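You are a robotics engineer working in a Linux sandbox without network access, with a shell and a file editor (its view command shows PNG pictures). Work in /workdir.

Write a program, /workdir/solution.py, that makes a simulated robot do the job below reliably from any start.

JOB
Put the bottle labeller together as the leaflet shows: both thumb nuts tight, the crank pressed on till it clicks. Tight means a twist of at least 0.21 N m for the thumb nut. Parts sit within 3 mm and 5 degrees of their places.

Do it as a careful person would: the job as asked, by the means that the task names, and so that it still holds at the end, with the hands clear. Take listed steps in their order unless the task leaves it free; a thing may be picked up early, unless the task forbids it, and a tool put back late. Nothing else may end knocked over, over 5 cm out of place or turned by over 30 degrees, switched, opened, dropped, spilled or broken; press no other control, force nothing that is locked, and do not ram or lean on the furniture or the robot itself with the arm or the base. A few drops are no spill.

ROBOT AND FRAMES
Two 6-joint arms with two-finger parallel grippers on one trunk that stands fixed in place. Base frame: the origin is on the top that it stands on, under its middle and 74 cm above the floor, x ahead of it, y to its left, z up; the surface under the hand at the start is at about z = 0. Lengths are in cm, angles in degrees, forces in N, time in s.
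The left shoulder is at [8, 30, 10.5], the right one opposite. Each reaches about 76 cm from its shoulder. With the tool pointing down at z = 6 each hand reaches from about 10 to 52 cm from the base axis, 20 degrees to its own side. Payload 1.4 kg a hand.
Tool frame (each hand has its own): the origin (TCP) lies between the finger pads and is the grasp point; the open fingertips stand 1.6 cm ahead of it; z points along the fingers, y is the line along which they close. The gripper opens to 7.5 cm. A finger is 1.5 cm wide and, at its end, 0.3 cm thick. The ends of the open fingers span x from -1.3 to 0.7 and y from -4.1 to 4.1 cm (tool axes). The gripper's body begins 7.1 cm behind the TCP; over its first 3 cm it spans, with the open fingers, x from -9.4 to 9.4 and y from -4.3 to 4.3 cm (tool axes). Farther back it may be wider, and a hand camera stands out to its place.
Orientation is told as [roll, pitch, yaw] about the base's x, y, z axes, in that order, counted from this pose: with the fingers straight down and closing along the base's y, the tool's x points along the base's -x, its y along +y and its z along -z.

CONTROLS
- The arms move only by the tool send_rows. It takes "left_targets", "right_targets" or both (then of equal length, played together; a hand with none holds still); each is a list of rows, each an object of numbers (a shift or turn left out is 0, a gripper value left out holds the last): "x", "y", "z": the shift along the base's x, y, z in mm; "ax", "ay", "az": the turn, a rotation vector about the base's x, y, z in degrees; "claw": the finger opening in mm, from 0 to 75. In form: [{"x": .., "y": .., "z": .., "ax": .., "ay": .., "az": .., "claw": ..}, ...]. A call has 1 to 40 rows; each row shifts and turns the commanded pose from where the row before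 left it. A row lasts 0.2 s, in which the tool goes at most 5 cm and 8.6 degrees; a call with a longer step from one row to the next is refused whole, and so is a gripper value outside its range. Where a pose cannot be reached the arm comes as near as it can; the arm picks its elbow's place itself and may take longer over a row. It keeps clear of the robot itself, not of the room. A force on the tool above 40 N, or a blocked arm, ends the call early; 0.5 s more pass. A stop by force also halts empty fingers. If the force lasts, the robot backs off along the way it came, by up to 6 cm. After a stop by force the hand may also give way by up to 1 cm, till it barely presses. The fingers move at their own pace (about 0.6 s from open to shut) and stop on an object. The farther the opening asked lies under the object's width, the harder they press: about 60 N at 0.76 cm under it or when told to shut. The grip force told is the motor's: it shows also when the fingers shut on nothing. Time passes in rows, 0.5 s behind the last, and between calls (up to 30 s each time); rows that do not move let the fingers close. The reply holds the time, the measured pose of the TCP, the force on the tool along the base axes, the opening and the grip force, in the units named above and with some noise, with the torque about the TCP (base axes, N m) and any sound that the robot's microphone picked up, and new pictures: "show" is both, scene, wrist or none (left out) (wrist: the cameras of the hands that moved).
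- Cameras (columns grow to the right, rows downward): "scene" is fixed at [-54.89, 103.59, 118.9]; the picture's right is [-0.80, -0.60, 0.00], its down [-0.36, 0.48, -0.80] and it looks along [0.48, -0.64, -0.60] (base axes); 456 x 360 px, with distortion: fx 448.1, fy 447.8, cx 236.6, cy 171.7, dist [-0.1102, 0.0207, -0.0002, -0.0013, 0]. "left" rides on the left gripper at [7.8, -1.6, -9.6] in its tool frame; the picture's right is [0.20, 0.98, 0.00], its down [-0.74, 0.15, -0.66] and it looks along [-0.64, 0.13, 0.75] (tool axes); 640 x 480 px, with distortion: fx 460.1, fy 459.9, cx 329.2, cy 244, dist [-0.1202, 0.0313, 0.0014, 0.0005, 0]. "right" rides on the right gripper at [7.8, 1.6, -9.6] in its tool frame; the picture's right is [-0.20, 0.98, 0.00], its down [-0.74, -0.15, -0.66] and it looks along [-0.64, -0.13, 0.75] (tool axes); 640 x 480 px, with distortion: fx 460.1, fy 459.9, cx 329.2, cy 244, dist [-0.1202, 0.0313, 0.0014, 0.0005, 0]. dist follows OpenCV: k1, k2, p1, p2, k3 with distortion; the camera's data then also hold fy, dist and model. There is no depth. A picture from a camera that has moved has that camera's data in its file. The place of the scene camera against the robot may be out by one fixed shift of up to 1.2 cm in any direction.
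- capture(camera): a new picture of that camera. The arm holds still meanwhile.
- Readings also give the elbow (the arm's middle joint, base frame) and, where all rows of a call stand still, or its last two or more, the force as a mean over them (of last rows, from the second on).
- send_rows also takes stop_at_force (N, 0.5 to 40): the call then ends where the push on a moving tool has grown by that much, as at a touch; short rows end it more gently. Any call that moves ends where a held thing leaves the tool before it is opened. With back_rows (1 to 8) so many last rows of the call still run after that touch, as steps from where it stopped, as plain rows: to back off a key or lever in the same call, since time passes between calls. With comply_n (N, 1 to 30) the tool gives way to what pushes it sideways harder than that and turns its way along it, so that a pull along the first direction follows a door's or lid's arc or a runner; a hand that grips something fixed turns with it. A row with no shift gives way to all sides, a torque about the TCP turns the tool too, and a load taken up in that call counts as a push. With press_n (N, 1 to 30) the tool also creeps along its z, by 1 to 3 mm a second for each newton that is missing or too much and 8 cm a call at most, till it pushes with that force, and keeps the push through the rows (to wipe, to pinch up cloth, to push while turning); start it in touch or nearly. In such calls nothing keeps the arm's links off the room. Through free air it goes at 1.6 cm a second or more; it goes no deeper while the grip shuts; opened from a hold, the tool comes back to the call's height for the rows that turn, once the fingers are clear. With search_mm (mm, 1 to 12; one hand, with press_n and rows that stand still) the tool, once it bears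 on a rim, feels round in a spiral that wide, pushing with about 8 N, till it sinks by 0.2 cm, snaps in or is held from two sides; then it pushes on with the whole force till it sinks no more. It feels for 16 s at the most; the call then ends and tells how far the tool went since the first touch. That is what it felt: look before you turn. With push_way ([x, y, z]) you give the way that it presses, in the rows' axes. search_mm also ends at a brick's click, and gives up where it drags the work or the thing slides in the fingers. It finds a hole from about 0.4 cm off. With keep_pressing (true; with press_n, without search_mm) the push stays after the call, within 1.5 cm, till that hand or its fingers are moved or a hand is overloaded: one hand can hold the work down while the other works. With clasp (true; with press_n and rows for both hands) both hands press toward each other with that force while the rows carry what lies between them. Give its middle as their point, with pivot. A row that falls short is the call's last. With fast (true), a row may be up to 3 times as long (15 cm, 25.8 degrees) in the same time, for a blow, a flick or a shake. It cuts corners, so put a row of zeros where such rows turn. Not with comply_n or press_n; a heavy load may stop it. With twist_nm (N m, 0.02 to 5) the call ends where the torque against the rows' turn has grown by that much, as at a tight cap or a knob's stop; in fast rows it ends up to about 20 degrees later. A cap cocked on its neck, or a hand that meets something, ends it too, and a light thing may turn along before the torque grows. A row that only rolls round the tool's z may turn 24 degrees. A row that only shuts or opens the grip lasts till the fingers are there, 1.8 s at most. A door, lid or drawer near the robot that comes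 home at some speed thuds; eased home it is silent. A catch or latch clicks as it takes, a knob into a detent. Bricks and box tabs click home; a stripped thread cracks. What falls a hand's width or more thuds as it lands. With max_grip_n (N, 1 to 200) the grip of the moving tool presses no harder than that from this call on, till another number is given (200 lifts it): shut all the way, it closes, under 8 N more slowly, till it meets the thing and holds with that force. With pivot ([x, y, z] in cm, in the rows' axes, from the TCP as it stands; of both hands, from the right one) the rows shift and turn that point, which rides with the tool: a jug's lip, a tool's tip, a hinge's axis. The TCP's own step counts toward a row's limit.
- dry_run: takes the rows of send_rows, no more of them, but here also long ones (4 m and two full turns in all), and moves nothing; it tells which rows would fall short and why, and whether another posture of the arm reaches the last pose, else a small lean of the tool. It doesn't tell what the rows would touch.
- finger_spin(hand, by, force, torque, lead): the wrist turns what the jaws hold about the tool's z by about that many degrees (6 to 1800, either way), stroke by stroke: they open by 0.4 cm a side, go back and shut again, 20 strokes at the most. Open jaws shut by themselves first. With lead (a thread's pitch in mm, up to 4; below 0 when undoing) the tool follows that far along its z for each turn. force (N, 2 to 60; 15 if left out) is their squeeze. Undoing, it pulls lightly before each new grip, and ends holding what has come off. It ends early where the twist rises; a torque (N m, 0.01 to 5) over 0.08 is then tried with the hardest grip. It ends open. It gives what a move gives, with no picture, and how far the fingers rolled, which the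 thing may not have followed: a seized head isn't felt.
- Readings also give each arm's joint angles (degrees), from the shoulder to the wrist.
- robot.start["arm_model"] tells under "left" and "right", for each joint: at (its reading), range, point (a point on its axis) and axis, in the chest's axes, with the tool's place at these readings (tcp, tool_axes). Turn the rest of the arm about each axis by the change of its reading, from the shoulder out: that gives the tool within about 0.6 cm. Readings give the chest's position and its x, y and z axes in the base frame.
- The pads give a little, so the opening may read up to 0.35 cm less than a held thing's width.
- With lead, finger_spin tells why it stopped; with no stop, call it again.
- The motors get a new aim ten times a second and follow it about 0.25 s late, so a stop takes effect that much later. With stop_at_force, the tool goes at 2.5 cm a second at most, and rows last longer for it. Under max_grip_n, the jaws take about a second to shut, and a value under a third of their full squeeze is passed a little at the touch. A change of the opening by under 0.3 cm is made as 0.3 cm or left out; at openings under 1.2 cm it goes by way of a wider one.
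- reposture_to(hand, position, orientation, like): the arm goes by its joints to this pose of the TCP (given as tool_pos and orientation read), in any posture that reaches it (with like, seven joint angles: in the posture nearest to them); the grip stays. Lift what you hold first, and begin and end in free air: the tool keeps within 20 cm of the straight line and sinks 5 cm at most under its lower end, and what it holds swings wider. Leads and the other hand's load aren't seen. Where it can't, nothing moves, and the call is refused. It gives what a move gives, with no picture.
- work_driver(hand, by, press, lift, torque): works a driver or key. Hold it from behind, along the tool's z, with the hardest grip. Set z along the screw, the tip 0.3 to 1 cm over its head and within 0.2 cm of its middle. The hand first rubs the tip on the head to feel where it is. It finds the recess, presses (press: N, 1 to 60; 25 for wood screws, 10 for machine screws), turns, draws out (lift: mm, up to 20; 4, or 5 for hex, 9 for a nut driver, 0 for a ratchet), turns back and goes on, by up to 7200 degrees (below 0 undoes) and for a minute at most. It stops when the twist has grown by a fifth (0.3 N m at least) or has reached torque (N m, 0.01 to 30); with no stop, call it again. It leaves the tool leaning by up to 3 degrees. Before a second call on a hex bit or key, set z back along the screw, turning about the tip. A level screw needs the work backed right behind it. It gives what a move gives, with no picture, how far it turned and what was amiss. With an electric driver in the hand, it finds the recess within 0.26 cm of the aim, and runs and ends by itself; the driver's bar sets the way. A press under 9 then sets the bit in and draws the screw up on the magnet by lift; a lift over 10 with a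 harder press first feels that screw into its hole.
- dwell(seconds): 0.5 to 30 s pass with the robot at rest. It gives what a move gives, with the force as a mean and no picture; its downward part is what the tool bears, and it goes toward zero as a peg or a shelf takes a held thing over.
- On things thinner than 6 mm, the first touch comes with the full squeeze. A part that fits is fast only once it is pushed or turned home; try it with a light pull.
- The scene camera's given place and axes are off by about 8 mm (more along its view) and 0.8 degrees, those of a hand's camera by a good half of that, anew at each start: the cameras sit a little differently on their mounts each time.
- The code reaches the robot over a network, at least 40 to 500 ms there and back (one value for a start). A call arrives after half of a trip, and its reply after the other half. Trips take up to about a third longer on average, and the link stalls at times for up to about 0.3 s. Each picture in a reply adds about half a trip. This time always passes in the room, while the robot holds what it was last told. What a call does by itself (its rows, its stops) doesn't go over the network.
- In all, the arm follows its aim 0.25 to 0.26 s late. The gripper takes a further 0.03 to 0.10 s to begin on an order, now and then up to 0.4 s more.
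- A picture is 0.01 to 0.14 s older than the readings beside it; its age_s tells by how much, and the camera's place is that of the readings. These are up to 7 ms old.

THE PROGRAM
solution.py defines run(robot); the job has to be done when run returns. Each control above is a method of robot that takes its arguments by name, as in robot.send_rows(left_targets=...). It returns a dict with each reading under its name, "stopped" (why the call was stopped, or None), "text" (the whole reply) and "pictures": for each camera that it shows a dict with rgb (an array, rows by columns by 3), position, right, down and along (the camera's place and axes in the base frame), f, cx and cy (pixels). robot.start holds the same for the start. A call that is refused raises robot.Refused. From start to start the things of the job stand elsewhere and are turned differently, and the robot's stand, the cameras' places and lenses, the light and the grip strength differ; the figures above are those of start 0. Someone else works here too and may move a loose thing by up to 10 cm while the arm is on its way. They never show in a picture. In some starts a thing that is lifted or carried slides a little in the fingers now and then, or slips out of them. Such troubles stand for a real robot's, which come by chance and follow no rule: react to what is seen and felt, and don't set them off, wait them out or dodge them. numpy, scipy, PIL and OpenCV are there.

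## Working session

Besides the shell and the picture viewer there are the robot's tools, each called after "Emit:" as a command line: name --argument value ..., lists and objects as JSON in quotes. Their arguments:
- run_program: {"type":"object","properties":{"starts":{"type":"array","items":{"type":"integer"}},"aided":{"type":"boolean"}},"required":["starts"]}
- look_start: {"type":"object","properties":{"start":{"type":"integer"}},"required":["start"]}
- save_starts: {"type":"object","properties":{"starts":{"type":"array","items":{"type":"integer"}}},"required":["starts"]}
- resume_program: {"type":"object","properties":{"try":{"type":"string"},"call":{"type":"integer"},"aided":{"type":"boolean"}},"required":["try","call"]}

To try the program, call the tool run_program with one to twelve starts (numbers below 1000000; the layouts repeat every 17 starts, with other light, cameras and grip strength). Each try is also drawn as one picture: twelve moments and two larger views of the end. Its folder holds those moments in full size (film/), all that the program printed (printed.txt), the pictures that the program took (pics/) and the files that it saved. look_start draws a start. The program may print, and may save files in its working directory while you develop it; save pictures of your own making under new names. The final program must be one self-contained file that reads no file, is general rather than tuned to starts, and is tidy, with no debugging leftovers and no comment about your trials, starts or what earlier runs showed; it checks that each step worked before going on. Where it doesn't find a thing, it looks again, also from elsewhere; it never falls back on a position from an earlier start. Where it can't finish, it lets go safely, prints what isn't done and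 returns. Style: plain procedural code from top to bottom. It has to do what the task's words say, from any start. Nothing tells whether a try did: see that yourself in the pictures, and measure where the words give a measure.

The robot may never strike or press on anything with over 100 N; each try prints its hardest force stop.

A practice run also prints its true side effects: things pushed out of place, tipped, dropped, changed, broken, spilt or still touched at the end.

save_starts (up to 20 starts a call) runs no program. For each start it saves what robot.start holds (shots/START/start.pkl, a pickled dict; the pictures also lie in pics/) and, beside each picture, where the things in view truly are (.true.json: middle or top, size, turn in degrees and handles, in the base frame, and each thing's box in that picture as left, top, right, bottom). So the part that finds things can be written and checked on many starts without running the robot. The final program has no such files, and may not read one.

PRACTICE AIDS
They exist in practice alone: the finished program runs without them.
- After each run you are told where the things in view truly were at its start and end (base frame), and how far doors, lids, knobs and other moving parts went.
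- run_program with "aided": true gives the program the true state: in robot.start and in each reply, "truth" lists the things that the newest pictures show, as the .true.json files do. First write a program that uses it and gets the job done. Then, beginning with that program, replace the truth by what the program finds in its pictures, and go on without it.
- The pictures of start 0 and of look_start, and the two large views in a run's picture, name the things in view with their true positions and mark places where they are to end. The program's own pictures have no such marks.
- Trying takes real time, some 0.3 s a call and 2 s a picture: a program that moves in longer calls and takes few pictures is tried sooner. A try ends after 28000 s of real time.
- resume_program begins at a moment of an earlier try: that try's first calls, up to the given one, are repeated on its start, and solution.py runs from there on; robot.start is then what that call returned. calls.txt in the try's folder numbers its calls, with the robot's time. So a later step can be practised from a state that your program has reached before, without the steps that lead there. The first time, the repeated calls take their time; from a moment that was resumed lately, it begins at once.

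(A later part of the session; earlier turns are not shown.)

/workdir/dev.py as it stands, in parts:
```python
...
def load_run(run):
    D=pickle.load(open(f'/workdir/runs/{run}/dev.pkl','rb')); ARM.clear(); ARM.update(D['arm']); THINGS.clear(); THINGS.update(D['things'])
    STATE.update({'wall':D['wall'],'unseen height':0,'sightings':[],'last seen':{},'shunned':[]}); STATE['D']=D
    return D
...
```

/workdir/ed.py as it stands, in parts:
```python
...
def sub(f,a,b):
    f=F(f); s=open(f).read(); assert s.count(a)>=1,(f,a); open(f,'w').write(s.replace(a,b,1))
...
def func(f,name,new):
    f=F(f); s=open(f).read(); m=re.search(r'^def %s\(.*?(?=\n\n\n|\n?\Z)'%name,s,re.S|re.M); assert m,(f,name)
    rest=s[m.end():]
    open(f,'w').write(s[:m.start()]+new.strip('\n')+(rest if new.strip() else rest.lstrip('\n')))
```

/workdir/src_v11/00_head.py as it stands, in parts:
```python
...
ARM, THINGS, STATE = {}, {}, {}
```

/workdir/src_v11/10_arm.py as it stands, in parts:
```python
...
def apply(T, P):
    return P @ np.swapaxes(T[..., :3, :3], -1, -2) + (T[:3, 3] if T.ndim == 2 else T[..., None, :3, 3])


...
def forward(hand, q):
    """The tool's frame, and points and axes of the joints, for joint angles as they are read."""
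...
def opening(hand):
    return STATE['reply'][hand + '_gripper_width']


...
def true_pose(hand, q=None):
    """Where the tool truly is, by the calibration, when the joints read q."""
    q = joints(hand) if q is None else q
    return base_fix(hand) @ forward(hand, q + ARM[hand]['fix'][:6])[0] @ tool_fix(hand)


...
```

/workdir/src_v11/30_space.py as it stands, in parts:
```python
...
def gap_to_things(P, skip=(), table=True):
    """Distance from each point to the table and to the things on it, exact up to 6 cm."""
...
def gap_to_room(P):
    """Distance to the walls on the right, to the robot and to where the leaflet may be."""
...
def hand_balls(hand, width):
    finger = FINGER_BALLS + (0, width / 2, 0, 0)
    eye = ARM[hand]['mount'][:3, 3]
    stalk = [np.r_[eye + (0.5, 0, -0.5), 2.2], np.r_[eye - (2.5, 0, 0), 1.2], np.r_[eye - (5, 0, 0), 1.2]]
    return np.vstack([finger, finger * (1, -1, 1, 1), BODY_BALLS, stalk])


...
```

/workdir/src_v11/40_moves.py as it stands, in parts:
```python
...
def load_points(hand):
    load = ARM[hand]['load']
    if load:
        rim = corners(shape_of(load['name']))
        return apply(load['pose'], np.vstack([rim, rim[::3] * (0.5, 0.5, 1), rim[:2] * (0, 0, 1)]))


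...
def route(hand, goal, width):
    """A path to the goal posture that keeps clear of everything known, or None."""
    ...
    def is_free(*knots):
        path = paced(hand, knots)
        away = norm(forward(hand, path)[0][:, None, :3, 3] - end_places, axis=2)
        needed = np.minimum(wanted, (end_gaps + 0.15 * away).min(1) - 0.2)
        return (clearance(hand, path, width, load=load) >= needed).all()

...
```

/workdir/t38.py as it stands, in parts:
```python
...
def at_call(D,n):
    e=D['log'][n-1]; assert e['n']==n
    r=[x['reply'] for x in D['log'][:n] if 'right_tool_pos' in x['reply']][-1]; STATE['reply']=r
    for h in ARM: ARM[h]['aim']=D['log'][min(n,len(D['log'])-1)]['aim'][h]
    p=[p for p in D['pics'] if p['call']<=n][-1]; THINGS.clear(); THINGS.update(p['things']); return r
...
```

```bash
cd /workdir && cat src/70_looking.py; cat final.py; cat sh.py; cat lg.sh
```

```text
# ---------------------------------------------------------------- looking around

SIDES = {'left': (13, 54, -9, 33), 'right': (13, 54, -64, -9)}


def viewpoints(hand, points, distances, tries=4000):
    """Postures in which the hand's camera looks down at one of the points, and its fingers are free to move."""
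    R = about(2, RANDOM.uniform(-np.pi, np.pi, tries)) @ about(0, RANDOM.uniform(-0.9, 0.9, tries)) \
        @ about(1, RANDOM.uniform(-0.6, 1.0, tries)) @ DOWN
    seen = apply(ARM[hand]['mount'], unit(np.array([0, -0.2, 1])) * RANDOM.uniform(*distances, (tries, 1)))
    T = frame(R, RANDOM.choice(points, tries) - (R @ seen[..., None])[..., 0])
    q, margin = solve(hand, T)
    across = T[:, 1, 3] > 10 if hand == 'right' else T[:, 1, 3] < -18
    high = T[:, 2, 3] > 0.3 * distances[0]
    q = q[(margin > 4) & ((T @ ARM[hand]['mount'])[:, 2, 2] < -0.55) & high & ~across][:500]
    for width in (7.5, 2):
        q = q[clearance(hand, q, width) > 1.8] if len(q) else q
    return q


def inspect(hand, points, count, distances, name=None):
    """Takes pictures of the points, or of the named thing that they belong to, from several sides."""
    make_room(hand)
    q = viewpoints(hand, points, distances)[:120 if name else None]
    if not len(q):
        forget(name)
        raise Trouble('the %s hand finds no place to look from' % hand)
    cameras = [dict(ARM[hand]['view'], T=T) for T in true_pose(hand, q) @ ARM[hand]['mount']]
    rays = np.array([camera['T'][:3, 3] - points for camera in cameras])
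    worth = np.array([pixel(open_view(ARM[hand]['view']), project(camera, points)) for camera in cameras])
    worth = worth * np.minimum(distances[0] / norm(rays, axis=2), 1) * (unit(rays)[..., 2] > 0.45)
    if name:
        worth *= [~behind_things(camera, points, name) for camera in cameras]
    rays, chosen, here = unit(rays), [], ARM[hand]['aim']
    for _ in range(min(count, len(q))):
        i = np.argmax(worth.mean(1) * (1 - 0.08 * np.abs(q - here).max(1)))
        worth *= np.where(worth[i] > 0, np.clip(0.7 * norm(rays - rays[i], axis=2), 0.05, 0.6), 1)
        worth[i] = -1
        chosen.append(q[i])
    views = []
    while chosen:
        travel(hand, chosen.pop(np.abs(np.array(chosen) - ARM[hand]['aim']).max(1).argmin()), 7.5)
        views.append(look(hand))
    return views


def scan(hand, xy, count):
    return inspect(hand, np.c_[xy, np.full(len(xy), 2.0)], count, (26, 35))


def set_up_camera(hand, views):
    starts = ARM[hand]['told'] @ frame(t=0.8 * (np.array(list(np.ndindex(5, 5, 5))) - 2))
    fits = [fit_mount(views[i % len(views)], start) for i, start in enumerate(starts)]
    best = max(fits, key=lambda found: found[1])[0]
    ARM[hand]['mount'] = max((fit_mount(view, best) for view in views), key=lambda found: found[1])[0]
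    for view in views + [ARM[hand]['view']]:
        view.pop('open', None)
        place_view(view)
    balance_white(views)


def find_leaflet(views):
    lean, places = about(1, -np.radians(54.5)), grid(54, 67, -24, 8, 0.8)
    near = views_of(np.array([54, -8, 5.0]), views, 6, 14)
    options = [(about(2, yaw) @ lean, np.c_[places, np.full(len(places), 13.1)], near)
               for yaw in np.radians(np.arange(-16, 17, 2))]
    starts = best_poses('leaflet', options, 7, 4)
    for _ in range(2):
        fits = [fit('leaflet', T, views, (14, 9, 6, 4, 3), [1, 1, 0.1, 0.005, 0.02, 0.05], 3) for T in starts]
        T, share, count, _ = max(fits, key=lambda found: found[1])
        starts = [T @ shift(y=y) for y in np.arange(-6, 7, 1.2)]
    if share > 0.55 and count > 200:
        THINGS['leaflet'] = shift(-0.6) @ T


def side_of(name):
    """The hand on whose side a part is, or belongs as long as it has not been found."""
    if name in THINGS:
        return 'left' if centre(name)[1] > -4 else 'right'
    return 'left' if 'reel' in name or 'nut' in name else 'right'


def widen_room(name):
    """The wall on the right lies beyond each thing that has been seen clearly."""
    if centre(name)[0] > 30:
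        STATE['wall'] = min(STATE['wall'], apply(THINGS[name], corners(shape_of(name)))[:, 1].min() - 1.5)


def survey():
    """Calibrates both arms and finds the deck, the boards, the leaflet and the parts."""
    views = {}
    for hand in ARM:
        travel(hand, PARKED[hand], 7.5)
        ARM[hand]['view'] = look(hand)
    for hand, count in (('right', 14), ('left', 11)):
        x0, x1, y0, y1 = SIDES[hand]
        views[hand] = scan(hand, grid(x0, x1, y0 - 8 * (hand == 'left'), y1 + 8 * (hand == 'right'), 2), count)
        set_up_camera(hand, views[hand])
    for name, hand in (('deck', 'right'), ('right board', 'right'), ('left board', 'left'), ('deck', 'left')):
        if not find_landmark(name, views[hand]):
            views[hand] += scan(hand, grid(*LANDMARKS[name], 2), 6)
            if not find_landmark(name, views[hand][-6:]):
                raise Trouble('the %s was not found' % name)
        calibrate(views['left'] + views['right'])
    for reaches in ((14, 9, 6, 4, 3, 2), (5, 3, 2, 2)):
        for view in views['left'] + views['right']:
            for name in LANDMARKS:
                sight(name, view, [THINGS[name]], reaches)
        calibrate(views['left'] + views['right'])
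    STATE['sightings'].clear()
    THINGS['holders'] = THINGS['right board']
    find_leaflet(views['left'] + views['right'])
    STATE['unseen height'] = 0
    for name in sorted(SEATS, key=lambda part: ('guide' in part, 'crank' in part)):
        hand = side_of(name)
        T, score = search(name, views[hand], grid(*SIDES[hand]))
        if score > shape_of(name).get('least', FOUND):
            THINGS[name] = T
        if score < SURE:
            STATE['doubtful'].append(name)
        note('found', name, score=score, at=centre(name) if name in THINGS else None)
    STATE['wall'] -= 1.5
    for name in THINGS.keys() - STATE['doubtful']:
        widen_room(name)


def levelled(name, T):
    """The pose set exactly flat, if the part nearly is so and the ground under it is level."""
    shape = shape_of(name)
    under = ground(apply(T, corners(shape))[:, :2])
    up = min((np.array(way) for way in ((0, 0, 1), (0, 0, -1))), key=lambda way: norm(T[:3, :3] @ way - UP))
    if np.ptp(under) > 0 or norm(T[:3, :3] @ up - UP) > 0.12 * 3 / np.ptp(corners(shape), axis=0).max() + 0.05:
        return T
    return nudged(T, np.r_[0, 0, 0, turn_of(upright(T[:3, :3] @ up))], apply(T, middle_of(shape)))


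def turned_to_bore(name, T, views):
    """The spool's pose, turned about its axis so that its square bore fits the views."""
    turns, clear = frame(about(2, np.radians(np.arange(-45, 45, 3)))), np.zeros(30)
    for view in views if name == 'winding spool' else ():
        own = fit(name, T, [view], (4, 2), [0.1] * 3 + [0.002] * 3, 0.01)[0]
        for i, pose in enumerate(own @ turns):
            P, u, n = outline(view, name, pose)
            inner = norm(apply(inv(pose), P)[:, :2], axis=1) < 1
            if inner.any():
                off, weight = match(view, u[inner], n[inner], 4)
                clear[i] += weight @ np.exp(-0.5 * (off / 1.2) ** 2)
    note('bore', name, clear=clear) if clear.any() else None
    return T @ turns[(clear + np.roll(clear, 1) + np.roll(clear, -1)).argmax()] if clear.any() else T


def move_landmark(name, T):
    """Puts a landmark at T, together with what it carries."""
    plate, before = SHAPES[name]['box'][0], THINGS[name]
    for other in THINGS:
        x, y, _ = apply(inv(before), centre(other))
        if other == name or other not in LANDMARKS and abs(x) < plate[1] and abs(y) < plate[3]:
            THINGS[other] = T @ inv(before) @ THINGS[other]


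def follow(name, views):
    """Updates the place of a landmark. Returns False if the views show that it is no longer there."""
    T, share, count, _ = fit(name, THINGS[name], views, (14, 9, 6, 4, 3, 2), [0.3, 0.3, 0.1, 1e-4, 1e-4, 0.015])
    note('follow', name, share=share, count=count, moved=change(THINGS[name], T, centre(name))) if count > 150 else None
    if count > 150 and share > 0.4 and (name == 'deck' or norm(T[:3, 3] - THINGS[name][:3, 3]) > 0.5):
        move_landmark(name, T)
    return count < 150 or share > 0.4


def find_again(name):
    """Looks for a landmark that has been moved."""
    x, y, z = centre(name)
    views = scan('left' if y > 0 else 'right', grid(x - 16, x + 16, y - 18, y + 18, 3), 7)
    xy, views = grid(x - 12, x + 12, y - 12, y + 12, 0.7), views_of(centre(name), views, 5, 10)
    options = [(about(2, yaw) @ THINGS[name][:3, :3], np.c_[xy, np.full(len(xy), z)], views)
               for yaw in np.radians(np.arange(-45, 46, 3))]
    fits = [fit(name, T, views, (14, 9, 6, 4, 3, 2), [1, 1, 0.05, 1e-4, 1e-4, 0.05])
            for T in [THINGS[name]] + best_poses(name, options, 7, 5)]
    T, share, _, _ = max(fits, key=lambda found: found[1])
    note('again', name, share=share, moved=change(THINGS[name], T, centre(name)))
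    if share < 0.35:
        raise Trouble('the %s was not found again' % name)
    move_landmark(name, T)


def update_parts(views, xy):
    """Finds anew those of the parts over the places xy that the views do not show where they were."""
    for name in SEATS:
        if name in THINGS and norm(xy - centre(name)[:2], axis=1).min() < 1 and not is_on_pin(name, THINGS[name]):
            mark_known(views, name)
            if refine(name, THINGS[name], views)[1] < FOUND:
                T, score = search(name, views, xy[norm(xy - centre(name)[:2], axis=1) < 12])
                note('update', name, score=score, at=None if T is None else T[:3, 3])
                if score > SURE:
                    THINGS[name] = T


def look_for(name, hand):
    """Searches round where a part was last seen, and then all over the table."""
    areas = [(side, grid(6, *SIDES[side][1:]), 11) for side in sorted(SIDES, key=lambda side: side != hand)]
    if name in STATE['last seen']:
        x, y, _ = STATE['last seen'][name]
        areas.insert(0, (hand, grid(max(x - 13, 6), min(x + 13, 58), max(y - 13, -68), min(y + 13, 38)), 7))
    T, score = None, 0.0
    for side, xy, count in areas:
        if score < SURE:
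            views = scan(side, xy[::13], count)
            update_parts(views, xy)
            T, score = max((T, score), search(name, views, xy), key=lambda found: found[1])
            note('search', name, score=score, at=None if T is None else T[:3, 3])
    if score < shape_of(name).get('least', FOUND):
        raise Trouble('the %s was not found' % name)
    THINGS[name] = T


def deck_in(view):
    """The deck's pose as it shows in one view, which tells little about depth; the share and number of edges found."""
    return fit('deck', THINGS['deck'], [view], (14, 9, 6, 4, 3, 2), [0.3, 0.3, 0.04, 0.004, 0.004, 0.004], 0.01,
               view['T'][:3, :3])[:3]


def aligned(view):
    """The view with its camera put right by the deck, if enough of that shows."""
    T, share, count = deck_in(view)
    mend = THINGS['deck'] @ inv(T) if share > 0.35 and count > 80 else np.eye(4)
    return dict(view, T=mend @ view['T'], tool=mend @ view['tool'])


def refine_on_pin(name, T, views):
    """Fits a part, which is near the pose T, as one that can only slide along its pin and move within its play."""
    R, middle = (inv(seat(name)) @ T)[:3, :3], middle_of(shape_of(name)) * UP
    R, views = upright(R[:, 2] * np.sign(R[2, 2])) @ R, [aligned(view) for view in views]
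    starts = [seat(name) @ play @ frame(R, middle - R @ middle + height * UP)
              for height in (0, 0.4, 0.8, max(1.2, off_seat(name, T)[1])) for play in PLAY.get(name, [np.eye(4)])]
    return max((refine(name, start, views, (0.03, 0.03, 0.1, 0.005, 0.005, 0.1), 1.5) for start in starts),
               key=lambda found: found[1])


def locate(name, hand):
    """Looks closely at a part, and searches for it if it is not where it was."""
    for _ in range(3):
        if name not in THINGS:
            look_for(name, hand)
            hand = side_of(name)
        views = inspect(hand, apply(THINGS[name], corners(shape_of(name))), 3, (16, 24), name)
        moved = [landmark for landmark in LANDMARKS if not follow(landmark, views)]
        for landmark in moved:
            find_again(landmark)
        mark_known(views, name)
        T, score = refine_about(name, THINGS[name], views)
        T = levelled(name, T)
        if off_seat(name, THINGS[name])[0] < 1.5:
            pinned, pinned_score = refine_on_pin(name, THINGS[name], views)
            note('pinned', name, free=score, score=pinned_score, off=np.array(off_seat(name, T)))
            if pinned_score > 0.75 * score:
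                T, score = pinned, pinned_score
        elif score < SURE:
            x, y, _ = centre(name)
            nearby, nearby_score = search(name, views, grid(x - 7, x + 7, y - 7, y + 7))
            note('nearby', name, was=score, score=nearby_score, at=None if nearby is None else nearby[:3, 3])
            if nearby_score > max(score + 0.05, SURE):
                THINGS[name] = nearby
                continue
        note('locate', name, score=score, moved=change(THINGS[name], T, centre(name)), view=views[0], items=[(name, T)])
        if score > SEEN:
            THINGS[name] = turned_to_bore(name, T, views)
            if score > SURE and name not in STATE['last seen']:
                widen_room(name)
            return
        if not moved:
            forget(name)
    raise Trouble('the %s could not be seen clearly' % name)
import glob,re,ast
s=''.join(open(f).read() for f in sorted(glob.glob('/workdir/src/*.py')))
out=[l for l in s.split('\n') if not re.match(r'\s*note\(',l)]
s='\n'.join(out)
a="    before = true_pose('right')\n    ran = margin"; assert a in s
s=s.replace(a,"    ran = margin")
assert 'note(' not in s
tree=ast.parse(s)
open('/workdir/solution.py','w').write(s.rstrip('\n')+'\n')
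# unused names
for f in ast.walk(tree):
    if isinstance(f,ast.FunctionDef):
        st={n.id for n in ast.walk(f) if isinstance(n,ast.Name) and isinstance(n.ctx,ast.Store)}|{a.arg for a in f.args.args}
        ld={n.id for n in ast.walk(f) if isinstance(n,ast.Name) and isinstance(n.ctx,ast.Load)}
        if st-ld-{'_'}: print('unused in',f.name,st-ld-{'_'})
allld={n.id for n in ast.walk(tree) if isinstance(n,ast.Name) and isinstance(n.ctx,ast.Load)}
top={n.name for n in tree.body if isinstance(n,(ast.FunctionDef,ast.ClassDef))}|{m.id for n in tree.body if isinstance(n,ast.Assign) for t in n.targets for m in ast.walk(t) if isinstance(m,ast.Name)}
print('unused top',top-allld)
import builtins
imp={'product','cv2','np','inv','norm','least_squares','ConvexHull','Rotation'}
for f in tree.body:
    if isinstance(f,ast.FunctionDef):
        st={n.id for n in ast.walk(f) if isinstance(n,ast.Name) and isinstance(n.ctx,ast.Store)}|{a.arg for n in ast.walk(f) if isinstance(n,(ast.FunctionDef,ast.Lambda)) for a in n.args.args+[x for x in (n.args.vararg,n.args.kwarg) if x]}|{n.name for n in ast.walk(f) if isinstance(n,(ast.FunctionDef,ast.ExceptHandler))}
        ld={n.id for n in ast.walk(f) if isinstance(n,ast.Name) and isinstance(n.ctx,ast.Load)}
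        bad=ld-st-top-imp-set(dir(builtins))
        if bad: print('undefined in',f.name,bad)
print(len(s.split('\n')),'lines; long:',[i+1 for i,l in enumerate(s.split('\n')) if len(l)>120])
from dev import *
import sys
a=sys.argv[2:]; k=dict(x.split('=') for x in a if '=' in x); ids=[]
for x in a:
    if '=' not in x: ids+=list(range(int(x.split('-')[0]),int(x.split('-')[-1])+1))
show(sys.argv[1],ids,**{n:eval(v) for n,v in k.items()})
#!/bin/bash
grep -v -E "^(left_|right_(elbow|joint|moment|mean|force|finger)|chest|right joints|left joints)" runs/$1/log.txt | cut -c1-200
```

```bash
cd /workdir && cat t87.py; cat hooks.py; ls runs/033_start1115 | head -30; grep -n "peel plate\|follow right board" runs/033_start1115/log.txt | cut -c1-220 | tail -40
```

```text
from t38 import *
D=load_run(sys.argv[1])
for n in range(int(sys.argv[2]),int(sys.argv[3])+1):
    e=D['log'][n-1]; r=at_call(D,n); q=joints('right')
    print(n,e['control'],'tcp',true_pose('right')[:3,3].round(1),'z',true_pose('right')[:3,2].round(2),'w',r['right_gripper_width'],r['right_finger_force'],'F',r['right_force'],parts('right',q,opening('right')),r.get('heard'),(r['stopped'] or '')[:60])


# ---------------------------------------------------------------- DEV
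import pickle, time, traceback, copy
_LOG, _PICS, _N = [], [], [0]
def _fmt(k, v):
    if isinstance(v, np.ndarray) and v.shape == (6,): v = v * [10, 10, 10, 57.3, 57.3, 57.3]; return k + '=[' + ' '.join('%.1f' % x for x in v) + ']'
    if isinstance(v, np.ndarray): return k + '=[' + ' '.join('%.2f' % x for x in v.ravel()) + ']'
    if isinstance(v, (float, np.floating)): return '%s=%.2f' % (k, v)
    return '%s=%s' % (k, v)
def note(tag, name, view=None, items=(), **k):
    line = '%4d %6.0f %s %s ' % (_N[0], STATE['reply']['time_s'], tag, name) + ' '.join(_fmt(a, b) for a, b in k.items())
    if view is not None:
        line += ' pic%d' % view['id']; _PICS[view['id']].setdefault('items', []).extend(items)
    open('log.txt', 'a').write(line + '\n')
_make_view = make_view
def make_view(hand, picture):
    v = _make_view(hand, picture); v['id'] = len(_PICS)
    _PICS.append(dict(hand=hand, picture={**picture, 'rgb': cv2.imencode('.jpg', picture['rgb'], [1, 97, cv2.IMWRITE_JPEG_SAMPLING_FACTOR, cv2.IMWRITE_JPEG_SAMPLING_FACTOR_444])[1]}, width=v['width'], call=_N[0],
                      load=v['load'] and dict(name=v['load']['name'], pose=v['load']['pose'].copy()), things=dict(THINGS)))
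    return v
class _Robot:
    def __init__(s, r): s.r = r; s.start = r.start; s.Refused = r.Refused
    def __getattr__(s, n):
        def f(**k):
            if time.time() - _T0[0] > globals().get('_LIMIT', 4500): raise RuntimeError('dev time limit')
            _N[0] += 1; r = getattr(s.r, n)(**k)
            _LOG.append(dict(n=_N[0], control=n, args=k, aim={h: ARM[h]['aim'].copy() for h in ARM}, reply={a: b for a, b in r.items() if a != 'pictures'}))
            extra = {a: b for a, b in r.items() if b is not None and not a.startswith(('left_', 'right_', 'chest', 'left joints', 'right joints')) and a not in ('time_s', 'text', 'pictures', 'truth')}
            if extra and n != 'capture': open('log.txt', 'a').write('%4d ! %s\n' % (_N[0], extra))
            return r
        return f
def _dump(robot):
    pickle.dump(dict(log=_LOG, pics=_PICS, arm={h: {k: v for k, v in a.items() if k != 'view'} for h, a in ARM.items()}, things=THINGS, wall=STATE['wall'], snap=_SNAP), open('dev.pkl', 'wb'))
_SNAP, _RESUME = {}, None
_mount = mount
def _state():
    return pickle.dumps(dict(arm={h: {k: ({a: b for a, b in v.items() if a in ('hand', 'f', 'c', 'width', 'load', 'q', 'inside', 'T', 'tool')} if k == 'view' else v) for k, v in a.items()} for h, a in ARM.items()},
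        things=THINGS, state={k: v for k, v in STATE.items() if k not in ('robot', 'reply', 'sightings')}))
def mount(name):
    if not any(a['load'] for a in ARM.values()): _SNAP[name, _N[0]] = _state()
    note('mount', name, real=time.time() - _T0[0]); _dump(None)
    _mount(name)
_T0 = [0]
def _resumed(robot):
    import zlib, base64
    name, n, blob = _RESUME; S = pickle.loads(zlib.decompress(base64.b64decode(blob))); _N[0] = n
    ARM.update(S['arm']); THINGS.update(S['things']); STATE.update(S['state'], robot=robot, reply=robot.start, shunned=[])
    left = list(SEATS)[list(SEATS).index(name):]
    left = [n for n in left if n not in globals().get('_SKIP', ())][:globals().get('_COUNT', 99)]
    while left and managed(mount, globals().get('_TRIES', 5), left[0]): left.pop(0)
    for hand in ARM: managed(park, 2, hand)
    print('left', left)
_run = run
def run(robot):
    t0 = _T0[0] = time.time()
    try: (_resumed if _RESUME else _run)(_Robot(robot))
    except Exception: print(traceback.format_exc()[-1500:])
    finally: _dump(robot); print('real %.0f s, cpu %.0f s, %d MB, %d calls, %d pics' % (time.time() - t0, time.process_time(), __import__('resource').getrusage(0).ru_maxrss // 1024, _N[0], len(_PICS)))
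calls.txt
dev.pkl
film
film.png
log.txt
pics
printed.txt
solution.py
8:  57    132 found peel plate score=0.62 at=[41.80 -53.42 3.43]
209: 413    862 follow right board share=0.67 count=196 moved=[-0.9 -0.7 0.1 0.0 0.0 -0.0]
259: 503   1021 follow right board share=0.70 count=248 moved=[-0.1 -0.6 -0.5 -0.0 0.0 -0.3]
290: 551   1085 follow right board share=0.59 count=176 moved=[0.2 -0.4 0.4 0.0 0.0 0.3]
295: 558   1115 follow right board share=0.90 count=255 moved=[-0.3 -1.1 -0.2 -0.0 -0.0 -0.1]
329: 610   1195 follow right board share=0.71 count=284 moved=[-0.8 -0.4 1.0 0.0 0.0 0.0]
334: 617   1216 follow right board share=0.78 count=197 moved=[-1.0 -0.7 0.3 -0.0 -0.0 -0.3]
359: 659   1279 follow right board share=0.53 count=173 moved=[1.9 0.2 0.3 0.0 -0.0 0.3]
400: 737   1423 follow right board share=0.75 count=303 moved=[-0.9 -0.9 -0.5 -0.0 0.0 -0.1]
447: 846   1705 mount peel plate real=1355.09
448: 853   1731 follow right board share=0.88 count=208 moved=[-0.3 -1.6 0.6 -0.0 -0.0 -0.1]
449: 853   1731 locate peel plate score=0.62 moved=[-1.1 -1.1 -1.0 0.3 0.5 -0.3] pic131
450: 853   1731 check peel plate beside=27.84 over=-1.12 lean=0.00
451: 853   1731 plan peel plate hand=right final=True pinch=False costs=[0.77 0.16 0.50] tilts=[24.00 24.00] at=[41.68 -53.53 3.34]
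452: 858   1736 approach peel plate score=0.70 moved=[-0.5 -1.0 2.2 -0.0 0.4 0.2] pic134
453: 865   1744 closed peel plate width=0.44 off=[0.05 -0.00 -0.07] force=59.30
454: 870   1752 load peel plate share=0.69 moved=[0.2 -0.4 -0.4 -0.1 0.3 -0.2] pic135
455: 870   1752 room peel plate margin=41.51 gap=2.18
457: 873   1754 load peel plate share=0.74 moved=[0.1 0.0 -0.7 -0.2 1.2 -0.0] pic136
458: 873   1754 room peel plate margin=40.34 gap=2.21
472: 894   1782 follow right board share=0.21 count=233 moved=[-1.3 0.7 -0.3 -0.0 -0.0 -1.3]
474: 910   1822 pinned peel plate free=0.60 score=0.62 off=[0.08 0.18 0.00]
475: 910   1822 locate peel plate score=0.62 moved=[-1.7 0.9 -0.7 -1.6 1.2 0.2] pic137
476: 910   1822 check peel plate beside=0.02 over=0.01 lean=1.39
479: 917   1850 follow right board share=0.78 count=237 moved=[0.5 0.1 0.9 0.0 -0.0 0.2]
482: 924   1876 follow right board share=0.74 count=242 moved=[0.4 0.1 -0.2 0.0 -0.0 0.0]
518: 973   1941 follow right board share=0.70 count=251 moved=[-1.9 0.2 0.9 -0.0 -0.0 -0.2]
524: 979   1959 follow right board share=0.79 count=203 moved=[-1.4 0.1 1.3 -0.0 -0.0 0.2]
587:1093   2154 follow right board share=0.77 count=269 moved=[-1.1 0.7 0.3 -0.0 -0.0 -0.3]
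591:1093   2154 mount peel plate real=1666.71
593:1099   2168 follow right board share=0.77 count=359 moved=[-1.7 0.4 0.4 0.0 -0.0 -0.0]
594:1099   2168 pinned peel plate free=0.68 score=0.64 off=[0.00 -0.06 0.00]
595:1099   2168 locate peel plate score=0.64 moved=[0.0 0.2 0.0 -0.1 0.1 0.5] pic180
596:1099   2168 check peel plate beside=0.02 over=0.00 lean=0.10
```

```bash
cd /workdir && cat t38.py | head -60; cat > t90b.py <<'EOF'
from t38 import *
D=load_run('033_start1115')
for n in (865,866,867):
    e=D['log'][n-1]
    rows=e['args']['right_targets']
    print(n,len(rows)); 
    P=np.cumsum([[r.get('x',0),r.get('y',0),r.get('z',0)] for r in rows],0)
    print(P.round(1)[:14].tolist())
EOF
python t90b.py; sed -n 470,474p runs/033_start1115/log.txt; tail -30 runs/033_start1115/printed.txt | cut -c1-300
```

```text
from dev import *
import sys
def at_call(D,n):
    e=D['log'][n-1]; assert e['n']==n
    r=[x['reply'] for x in D['log'][:n] if 'right_tool_pos' in x['reply']][-1]; STATE['reply']=r
    for h in ARM: ARM[h]['aim']=D['log'][min(n,len(D['log'])-1)]['aim'][h]
    p=[p for p in D['pics'] if p['call']<=n][-1]; THINGS.clear(); THINGS.update(p['things']); return r
def parts(hand,q,width,load=None):
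    balls=hand_balls(hand,width); P=apply(true_pose(hand,q),balls[:,:3]); _,links,axes=forward(hand,q); out={}
    out['room']=(gap_to_room(P)-balls[:,3]).min()
    for n,T in THINGS.items(): out[n]=(gap_to_shape(shape_of(n),apply(inv(T),P))-balls[:,3]).min()
    out['table']=(P[:,2]-balls[:,3]).min()
    m=np.array([links[3],links[4]-6*axes[4]]); out['motors room']=gap_to_room(m).min()-4.8; out['motors things']=gap_to_things(m).min()-4.8
    return {k:round(float(v),1) for k,v in out.items() if v<4}
if __name__=='__main__':
    D=load_run(sys.argv[1]); hand=sys.argv[2]; print('wall',STATE['wall'])
    for n in map(int,sys.argv[3:]):
        r=at_call(D,n); q=joints(hand); print(n,D['log'][n-1]['control'],'q',np.degrees(q).round(),'aim',np.degrees(ARM[hand]['aim']).round(),'tcp',true_pose(hand)[:3,3].round(1),'z',true_pose(hand)[:3,2].round(2),'F',r[hand+'_force'],parts(hand,q,opening(hand)))
        print('    links',forward(hand,q)[1][2:5].round(1).tolist(),'cam',(true_pose(hand)@ARM[hand]['mount'])[:3,3].round(1))
865 5
[[0.0, 0.0, 0.0], [0.0, 0.0, 0.0], [0.0, 0.0, 0.0], [0.0, 0.0, 0.0], [0.0, 0.0, 0.0]]
866 4
[[0.0, 0.0, 5.0], [0.1, 0.0, 10.0], [0.1, 0.0, 15.0], [0.2, 0.0, 20.0]]
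867 22
[[1.6, 8.6, 1.6], [3.3, 19.1, 3.5], [4.8, 31.2, 5.6], [6.1, 44.6, 7.9], [6.8, 59.3, 10.2], [7.0, 74.7, 12.5], [6.5, 90.8, 14.7], [5.2, 107.3, 16.9], [3.1, 123.9, 18.8], [0.3, 140.3, 20.6], [-3.3, 156.5, 22.1], [-7.6, 172.2, 23.3], [-12.4, 187.2, 24.3], [-17.7, 201.3, 25.0]]
 884   1764 lower  height=-0.03 sag=0.60 miss=[-1.8 -0.0 0.3 -0.3 1.0 0.1] force=[0.70 0.70 3.30]
 894   1782 follow deck share=0.61 count=831 moved=[-0.2 -0.3 0.4 0.0 0.0 0.0]
 894   1782 follow right board share=0.21 count=233 moved=[-1.3 0.7 -0.3 -0.0 -0.0 -1.3]
 910   1822 again right board share=0.80 moved=[-8.9 19.5 -0.6 -0.0 0.0 7.8]
 910   1822 pinned peel plate free=0.60 score=0.62 off=[0.08 0.18 0.00]
The thumb nut 1 is tight at 0.37 N m.
The thumb nut 2 is tight at 0.38 N m.
The labeller is put together.
real 1677 s, cpu 182 s, 283 MB, 1100 calls, 183 pics
```

```bash
cd /workdir && grep -n "leant" runs/033_start1116/log.txt runs/033_start1116/printed.txt runs/033_start1116/calls.txt | cut -c1-400; python t38.py 033_start1116 right 284 286 287 288 289 290 291 292; grep -E "^ ?2[6-9][0-9] " runs/033_start1116/log.txt | cut -c1-220
```

```text
runs/033_start1116/log.txt:143: 289 ! {'the right forearm leant on something, up to 5 N': ''}
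runs/033_start1116/log.txt:144: 290 ! {'the right forearm leant on something, up to 4 N': ''}
wall -62.35067331778066
284 send_rows q [ 16.  30.  86.  54. -41. -89.] aim [ 16.  31.  86.  54. -41. -89.] tcp [ 45.2 -12.2   4.6] z [-0.14  0.65 -0.74] F [-0.1, -0.4, 0.6] {'deck': 1.6, 'leaflet': 1.6, 'reel plate': 2.2, 'label reel': 3.2, 'reel cover': 2.0, 'thumb nut 1': 2.1, 'table': 3.0}
    links [[20.7, -25.8, 33.3], [44.4, -19.0, 27.7], [45.6, -18.6, 20.4]] cam [ 45.5 -24.8   6.4]
286 send_rows q [ 16.  31.  88.  52. -41. -89.] aim [ 16.  32.  87.  53. -41. -89.] tcp [ 45.  -12.3   3.7] z [-0.15  0.65 -0.74] F [-3.1, -0.3, 0.1] {'deck': 0.9, 'leaflet': 1.2, 'reel plate': 1.9, 'label reel': 2.9, 'reel cover': 1.7, 'thumb nut 1': 1.4, 'table': 2.1, 'motors things': 3.7}
    links [[20.9, -25.7, 33.2], [44.4, -19.0, 26.8], [45.5, -18.6, 19.5]] cam [ 45.4 -24.8   5.6]
287 send_rows q [ 16.  31.  87.  52. -41. -89.] aim [ 16.  32.  87.  52. -41. -89.] tcp [ 45.  -12.3   3.4] z [-0.16  0.65 -0.74] F [-0.6, 0.1, 1.2] {'deck': 0.7, 'leaflet': 1.0, 'reel plate': 1.8, 'label reel': 2.8, 'reel cover': 1.7, 'thumb nut 1': 1.1, 'table': 1.8, 'motors things': 3.4}
    links [[21.1, -25.6, 33.1], [44.5, -18.9, 26.5], [45.6, -18.6, 19.2]] cam [ 45.4 -24.8   5.3]
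288 send_rows q [ 16.  32.  88.  51. -41. -89.] aim [ 16.  32.  88.  51. -41. -89.] tcp [ 45.3 -12.2   3. ] z [-0.15  0.65 -0.74] F [0.5, 0.7, 1.2] {'deck': 0.8, 'leaflet': 0.6, 'reel plate': 2.0, 'label reel': 2.9, 'reel cover': 1.8, 'thumb nut 1': 0.7, 'table': 1.4, 'motors things': 3.1}
    links [[21.3, -25.6, 33.0], [44.6, -18.9, 26.1], [45.8, -18.5, 18.8]] cam [ 45.6 -24.7   4.9]
289 send_rows q [ 16.  32.  89.  49. -41. -89.] aim [ 16.  33.  90.  49. -41. -89.] tcp [ 45.5 -12.1   2.3] z [-0.14  0.66 -0.74] F [1.3, -0.3, 0.8] {'deck': 0.9, 'leaflet': 0.0, 'reel plate': 2.1, 'label reel': 2.7, 'reel cover': 1.6, 'thumb nut 1': 0.1, 'table': 0.7, 'motors things': 2.8}
    links [[21.3, -25.6, 32.9], [44.5, -18.9, 25.4], [45.8, -18.5, 18.2]] cam [ 45.8 -24.7   4.1]
290 send_rows q [ 16.  32.  90.  48. -41. -89.] aim [ 16.  33.  91.  48. -41. -89.] tcp [ 45.2 -12.2   2. ] z [-0.14  0.65 -0.74] F [-0.1, 0.8, 0.5] {'deck': 0.6, 'leaflet': 0.0, 'reel plate': 1.8, 'label reel': 2.5, 'reel cover': 1.3, 'thumb nut 1': 0.4, 'table': 0.4, 'motors things': 2.6}
    links [[21.4, -25.6, 32.9], [44.4, -18.9, 25.1], [45.6, -18.6, 17.8]] cam [ 45.6 -24.8   3.8]
291 send_rows q [ 16.  32.  90.  48. -41. -89.] aim [ 16.  33.  91.  48. -41. -89.] tcp [ 45.3 -12.2   1.9] z [-0.14  0.66 -0.74] F [1.2, 0.1, 2.3] {'deck': 0.7, 'leaflet': -0.1, 'reel plate': 1.9, 'label reel': 2.5, 'reel cover': 1.3, 'thumb nut 1': 0.3, 'table': 0.3, 'motors things': 2.6}
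    links [[21.3, -25.6, 32.9], [44.4, -19.0, 25.0], [45.6, -18.6, 17.7]] cam [ 45.6 -24.7   3.7]
292 send_rows q [ 16.  32.  90.  48. -41. -90.] aim [ 16.  33.  91.  48. -41. -89.] tcp [ 45.2 -12.2   1.9] z [-0.14  0.66 -0.74] F [0.0, 0.3, 3.3] {'deck': 1.2, 'leaflet': -0.1, 'reel plate': 2.4, 'label reel': 3.0, 'reel cover': 1.9, 'thumb nut 1': -0.3, 'table': 0.3, 'motors things': 2.6}
    links [[21.3, -25.6, 32.9], [44.4, -19.0, 25.0], [45.6, -18.6, 17.7]] cam [ 45.6 -24.8   3.7]
 270    628 search thumb nut 1 score=0.69 at=[45.17 -11.74 1.36]
 280    672 follow deck share=0.72 count=492 moved=[-0.7 -0.7 -0.4 0.0 0.0 0.0]
 280    672 locate thumb nut 1 score=0.63 moved=[-2.6 0.7 1.7 -0.3 -0.2 -2.0] pic65
 280    672 check thumb nut 1 beside=9.29 over=-7.94 lean=180.00
 280    672 plan thumb nut 1 hand=right final=False pinch=False costs=[1.67 0.81 5.39] tilts=[42.00 41.00] at=[44.91 -11.67 0.82]
 285    711 approach thumb nut 1 score=0.57 moved=[0.5 -0.0 -0.8 0.0 -0.0 -0.0] pic68
 289 ! {'the right forearm leant on something, up to 5 N': ''}
 290 ! {'the right forearm leant on something, up to 4 N': ''}
 292    722 closed thumb nut 1 width=2.83 off=[0.08 0.00 0.05] force=35.30
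 295    732 load thumb nut 1 share=0.55 moved=[0.2 0.1 0.6 0.0 0.9 -0.0] pic69
 295    732 room thumb nut 1 margin=14.57 gap=0.65
 299    738 lower  height=0.34 sag=0.08 miss=[-0.4 0.4 -3.4 0.4 -0.2 0.1] force=[0.10 -0.20 0.40]
```

```bash
cd /workdir && cat ed.py && grep -n "clearance(" src/*.py | cut -c1-170
```

```text
import re
def sub(f,a,b):
    f=F(f); s=open(f).read(); assert s.count(a)>=1,(f,a); open(f,'w').write(s.replace(a,b,1))
def F(f):
    import glob; return glob.glob('/workdir/src/%s*.py'%f)[0]
def func(f,name,new):
    f=F(f); s=open(f).read(); m=re.search(r'^def %s\(.*?(?=\n\n\n|\n?\Z)'%name,s,re.S|re.M); assert m,(f,name)
    rest=s[m.end():]
    open(f,'w').write(s[:m.start()]+new.strip('\n')+(rest if new.strip() else rest.lstrip('\n')))
src/30_space.py:123:def clearance(hand, q, width, skip=(), load=None):
src/40_moves.py:76:    end_gaps, end_places = clearance(hand, ends, width, load=load), forward(hand, ends)[0][:, :3, 3]
src/40_moves.py:82:        return (clearance(hand, path, width, load=load) >= needed).all()
src/40_moves.py:154:        heights, gaps = heights[:count], clearance(hand, q[:count], opening(hand), load=load_points(hand))
src/70_looking.py:19:        q = q[clearance(hand, q, width) > 1.8] if len(q) else q
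src/80_planning.py:149:                    gaps = np.minimum(clearance(hand, level[among], size[0], [name] * swivels),
src/80_planning.py:150:                                      clearance(hand, level[among], size[1], [name]))
src/80_planning.py:220:    gaps = clearance('right', q[0], grip['open'], [name, 'deck', 'reel cover', 'bridge bar'])
src/85_handling.py:102:    note('room', load['name'], margin=margin.min(), gap=clearance(hand, q, opening(hand)).min())
src/85_handling.py:103:    if margin.min() < -1.5 or clearance(hand, q, opening(hand)).min() < -0.6:
src/85_handling.py:341:        gaps = clearance(hand, q[0], grip['open'], [name, 'deck', 'winding spool'])
```

```bash
cd /workdir && python - <<'EOF'
from ed import *
func('30','clearance','''
def clearances(hand, q, width, skip=(), load=None):
    """At each of the postures q, the least gaps of the hand and its load to things, to the room and to its own arm."""
    balls = hand_balls(hand, width)
    if load is not None:
        balls = np.vstack([balls, np.c_[load, np.zeros(len(load))]])
    P = apply(true_pose(hand, q), balls[:, :3])
    _, links, axes = forward(hand, q)
    shoulder, upper = links[:, None, 1], links[:, None, 2] - links[:, None, 1]
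    along = np.clip(((P - shoulder) * upper).sum(-1) / (upper * upper).sum(-1), 0, 1)
    to_arm = (norm(P - shoulder - along[..., None] * upper, axis=-1) - 4 - balls[:, 3]).min(1)
    to_axis = 0.4 * (norm((links[:, 4] - links[:, 0])[:, :2], axis=1) - 7)
    motors = np.stack([links[:, 3], links[:, 4] - 6 * axes[:, 4]], 1)
    P, radii = np.hstack([P, motors]), np.r_[balls[:, 3], 4.8, 4.8]
    return np.c_[(gap_to_things(P, skip) - radii).min(1), (gap_to_room(P) - radii).min(1), np.minimum(to_arm, to_axis)]


def clearance(hand, q, width, skip=()):
    return clearances(hand, q, width, skip).min(1)
''')
sub('40',"end_gaps, end_places = clearance(hand, ends, width, load=load),","end_gaps, end_places = clearances(hand, ends, width, load=load),")
sub('40',"        away = norm(forward(hand, path)[0][:, None, :3, 3] - end_places, axis=2)\n","        away = norm(forward(hand, path)[0][:, None, :3, 3] - end_places, axis=2, keepdims=True)\n")
sub('40',"return (clearance(hand, path, width, load=load) >= needed).all()","return (clearances(hand, path, width, load=load) >= needed).all()")
sub('40','''        heights, gaps = heights[:count], clearance(hand, q[:count], opening(hand), load=load_points(hand))
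        last = np.argmax(np.minimum(gaps, 1.5) - 9 * (heights < least) + 0.001 * np.minimum(heights, least))
''','''        heights = heights[:count]
        gaps = np.minimum(clearances(hand, q[:count], opening(hand), load=load_points(hand)), 1.8)
        last = np.argmax(gaps.min(1) + 0.3 * gaps[:, 0] - 9 * (heights < least) + 0.001 * np.minimum(heights, least))
''')
EOF
cat dev.py | head -60; ./build.sh; grep -n "def route" -A28 src/40_moves.py
```

```text
import glob,pickle,cv2,numpy as np
from mont import mont
np.set_printoptions(precision=2,suppress=True,linewidth=200)
for f in sorted(glob.glob('/workdir/src/*.py')): exec(compile(open(f).read(),f,'exec'))
def draw(v,items,s=1,crop=None,gain=1.5):
    im=cv2.resize(np.clip(v['rgb']*float(gain),0,255).astype(np.uint8),None,fx=s,fy=s,interpolation=cv2.INTER_CUBIC); c=None
    for name,T in items:
        u=outline(v,name,T)[1]
        if c is None: c=project(v,apply(T,middle_of(shape_of(name))))*s
        for a in np.rint((u+.5)*s-.5).astype(int): im[max(a[1],0):a[1]+1+(s>2),max(a[0],0):a[0]+1+(s>2)]=(255,0,255)
    if crop: im=cv2.getRectSubPix(im,(crop,crop),(float(round(c[0]))+.5,float(round(c[1]))+.5))
    return im
def explore_views(run):
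    L=pickle.load(open(f'/workdir/runs/{run}/log.pkl','rb')); THINGS.clear()
    STATE.update({'reply':L[0],'wall':-59,'unseen height':0})
    for h in('right','left'): set_up_arm(h,L[0])
    V=[]
    for r in L[1:]:
        STATE['reply']=r['read']; h=r['hand']; v=make_view(h,r['pictures'][h]); v.update(tag=r['tag'],of=r.get('of'),truth=r['truth'])
        if r['tag']=='park': ARM[h]['mount'],s=fit_mount(v); place_view(v); print(h,'mount',s.round(2),change(ARM[h]['told'],ARM[h]['mount'],ARM[h]['told'][:3,3]))
        V.append(v)
    return L,V
def calibrated(run):
    L,V=explore_views(run); A,T=pickle.load(open(f'/workdir/runs/{run}/cal.pkl','rb')); ARM.update(A); THINGS.update(T)
    for v in V: place_view(v)
    return L,V
def note(*a,**k): pass
def load_run(run):
    D=pickle.load(open(f'/workdir/runs/{run}/dev.pkl','rb')); ARM.clear(); ARM.update(D['arm']); THINGS.clear(); THINGS.update(D['things'])
    STATE.update({'wall':D['wall'],'unseen height':0,'sightings':[],'last seen':{},'shunned':[]}); STATE['D']=D
    return D
def view_at(i,restore=True):
    p=STATE['D']['pics'][i]; h=p['hand']; STATE['reply']={h+'_gripper_width':p['width']}; ARM[h]['load']=p['load']
    v=make_view(h,{**p['picture'],'rgb':cv2.imdecode(p['picture']['rgb'],1)}); v['id']=i; v['items']=p.get('items',[]); v['call']=p['call']
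    if restore: THINGS.clear(); THINGS.update(p['things'])
    return v
def show(run,ids,cols=3,s=1,crop=None,allthings=False,gain=1.4,plain=False):
    load_run(run); ims=[]
    for i in ids:
        v=view_at(i); it=list(THINGS.items()) if allthings else v['items']
        if crop and not it: it=[('deck',THINGS['deck'])]
        im=draw(v,[] if plain else it,s,crop,gain) if s>=1 else cv2.resize(draw(v,it,1,None,gain),None,fx=s,fy=s,interpolation=cv2.INTER_AREA)
        cv2.putText(im,str(i),(5,20),0,.7,(255,255,0),2); ims.append(im)
    mont(ims,cols,gain=1)
_make_view0=make_view
def make_view(hand,picture):
    v=_make_view0(hand,picture); f,cx,cy=picture['f'],picture['cx'],picture['cy']
    mx,my=cv2.initUndistortRectifyMap(np.array([[f,0,cx],[0,picture['fy'],cy],[0,0,1]]),np.array(picture['dist']),None,np.array([[f,0,cx+30],[0,f,cy+25],[0,0,1]]),(WIDTH,HEIGHT),cv2.CV_32FC1)
    v['rgb']=cv2.remap(picture['rgb'],mx,my,cv2.INTER_CUBIC,borderMode=cv2.BORDER_REPLICATE); return v
2198 solution.py
72:def route(hand, goal, width):
73-    """A path to the goal posture that keeps clear of everything known, or None."""
74-    start, load = ARM[hand]['aim'], load_points(hand)
75-    ends = np.array([start, goal])
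76-    end_gaps, end_places = clearances(hand, ends, width, load=load), forward(hand, ends)[0][:, :3, 3]
77-
78-    def is_free(*knots):
79-        path = paced(hand, knots)
80-        away = norm(forward(hand, path)[0][:, None, :3, 3] - end_places, axis=2, keepdims=True)
81-        needed = np.minimum(wanted, (end_gaps + 0.15 * away).min(1) - 0.2)
82-        return (clearances(hand, path, width, load=load) >= needed).all()
83-
84-    for wanted in (1.8, 1.2, 0.6):
85-        for a, b in sorted(product((0, 6, 13, 24), repeat=2), key=sum):
86-            if is_free(start, start + a * LIFT, goal + b * LIFT, goal):
87-                return paced(hand, [start, start + a * LIFT, goal + b * LIFT, goal])
88-        exits = [[q for q in postures_near(hand, end) if is_free(end, q)][:10] for end in ends]
89-        pairs = sorted(product(*exits), key=lambda pair: norm(np.diff([start, *pair, goal], axis=0), axis=1).sum())
90-        for detour in (False, True):
91-            for a, b in pairs:
92-                knots = [a, postures_near(hand, (a + b) / 2, 1)[0], b] if detour else [a, b]
93-                if is_free(*knots):
94-                    return paced(hand, [start, *knots, goal])
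95-
96-
97-def travel(hand, goal, width=None):
98-    """Goes to a posture. The fingers close to the width before it, or open to it afterwards."""
99-    if width and width < opening(hand) - 0.3:
100-        set_claw(hand, width)
```

```bash
cd /workdir && cat > t91.py <<'EOF'
from t38 import *
import time
tot=fail=0; worst=0
for run in sys.argv[1:]:
    D=load_run(run); L=D['log']; pics=D['pics']; f=0;c=0;t0=time.time()
    for n in range(58,len(L)-1):
        e=L[n-1]
        if e['control']!='send_rows': continue
        h='right' if 'right_targets' in e['args'] else 'left'
        rows=e['args'][h+'_targets']; a,b=e['aim'][h],L[n]['aim'][h]
        if len(rows)<6 or len(rows)==40 or len(e['args'])>1 or norm(forward(h,a)[0][:3,3]-forward(h,b)[0][:3,3])<5: continue
        if np.abs(np.array([[r['ax'],r['ay'],r['az']] for r in rows])).sum()<3: continue
        r=at_call(D,n-1); nxt=[p for p in pics if p['call']>=n]
        if not nxt: continue
        p=nxt[0]; THINGS.clear(); THINGS.update(p['things'])
        for k in ARM: ARM[k]['load']=None
        ARM[h]['load']=p['load'] if p['hand']==h else None
        ARM[h]['aim']=a; c+=1
        t=time.time(); path=route(h,b,opening(h)); worst=max(worst,time.time()-t)
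        if path is None:
            f+=1; print(run,n,h,'FAIL',p['load'] and p['load']['name'],clearances(h,np.array([a,b]),opening(h),load=load_points(h)).round(2).tolist())
    print(run,c,'routes',f,'failed','%.0f s'%(time.time()-t0),'worst %.1f'%worst)
EOF
ls runs | grep -E "^03[123]" | xargs -n 8 -P 4 python t91.py 2>&1 | tail -50
```

```text
Traceback (most recent call last):
  File "/workdir/t91.py", line 13, in <module>
    r=at_call(D,n-1); nxt=[p for p in pics if p['call']>=n]
  File "/workdir/t38.py", line 4, in at_call
    e=D['log'][n-1]; assert e['n']==n
                            ^^^^^^^^^
AssertionError
033_start1116 105 routes 0 failed 6 s worst 1.0
033_start1117 54 routes 0 failed 5 s worst 1.1
033_start1122 64 routes 0 failed 7 s worst 1.7
033_start1126 66 routes 0 failed 2 s worst 1.7
033_start1137 71 routes 0 failed 5 s worst 1.7
032_start1108 71 routes 0 failed 3 s worst 0.7
032_start1109 69 routes 0 failed 4 s worst 0.7
032_start1110 83 routes 0 failed 3 s worst 0.7
033_start1111 74 routes 0 failed 3 s worst 0.7
033_start1112 67 routes 0 failed 3 s worst 1.1
033_start1113 66 routes 0 failed 3 s worst 1.1
033_start1114 64 routes 0 failed 2 s worst 1.1
033_start1115 81 routes 0 failed 7 s worst 1.2
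```

```bash
cd /workdir && ls runs | grep -E "^032" | head -7 | xargs -n 2 -P 4 python t91.py 2>&1 | tail; ls runs | tail -50 | tr '\n' ' '
```

```text
032_start1101 74 routes 0 failed 4 s worst 0.2
032_start1102 67 routes 0 failed 9 s worst 2.3
032_start1107 67 routes 0 failed 16 s worst 2.7
032_start1103 60 routes 0 failed 6 s worst 1.3
032_start1104 73 routes 0 failed 11 s worst 2.2
032_start1105 74 routes 0 failed 15 s worst 8.4
032_start1106 83 routes 0 failed 6 s worst 8.4
026_start825 026_start826 026_start827 026_start829 026_start830 026_start831 027_start901 027_start902 027_start903 027_start904 027_start906 027_start907 027_start909 027_start912 027_start913 027_start917 028_start901 028_start918 028_start935 028_start952 028_start969 028_start986 029_start1003 029_start1020 029_start1037 029_start901 029_start935 029_start952 030_start1037 031_start918 032_start1101 032_start1102 032_start1103 032_start1104 032_start1105 032_start1106 032_start1107 032_start1108 032_start1109 032_start1110 033_start1111 033_start1112 033_start1113 033_start1114 033_start1115 033_start1116 033_start1117 033_start1122 033_start1126 033_start1137 
```

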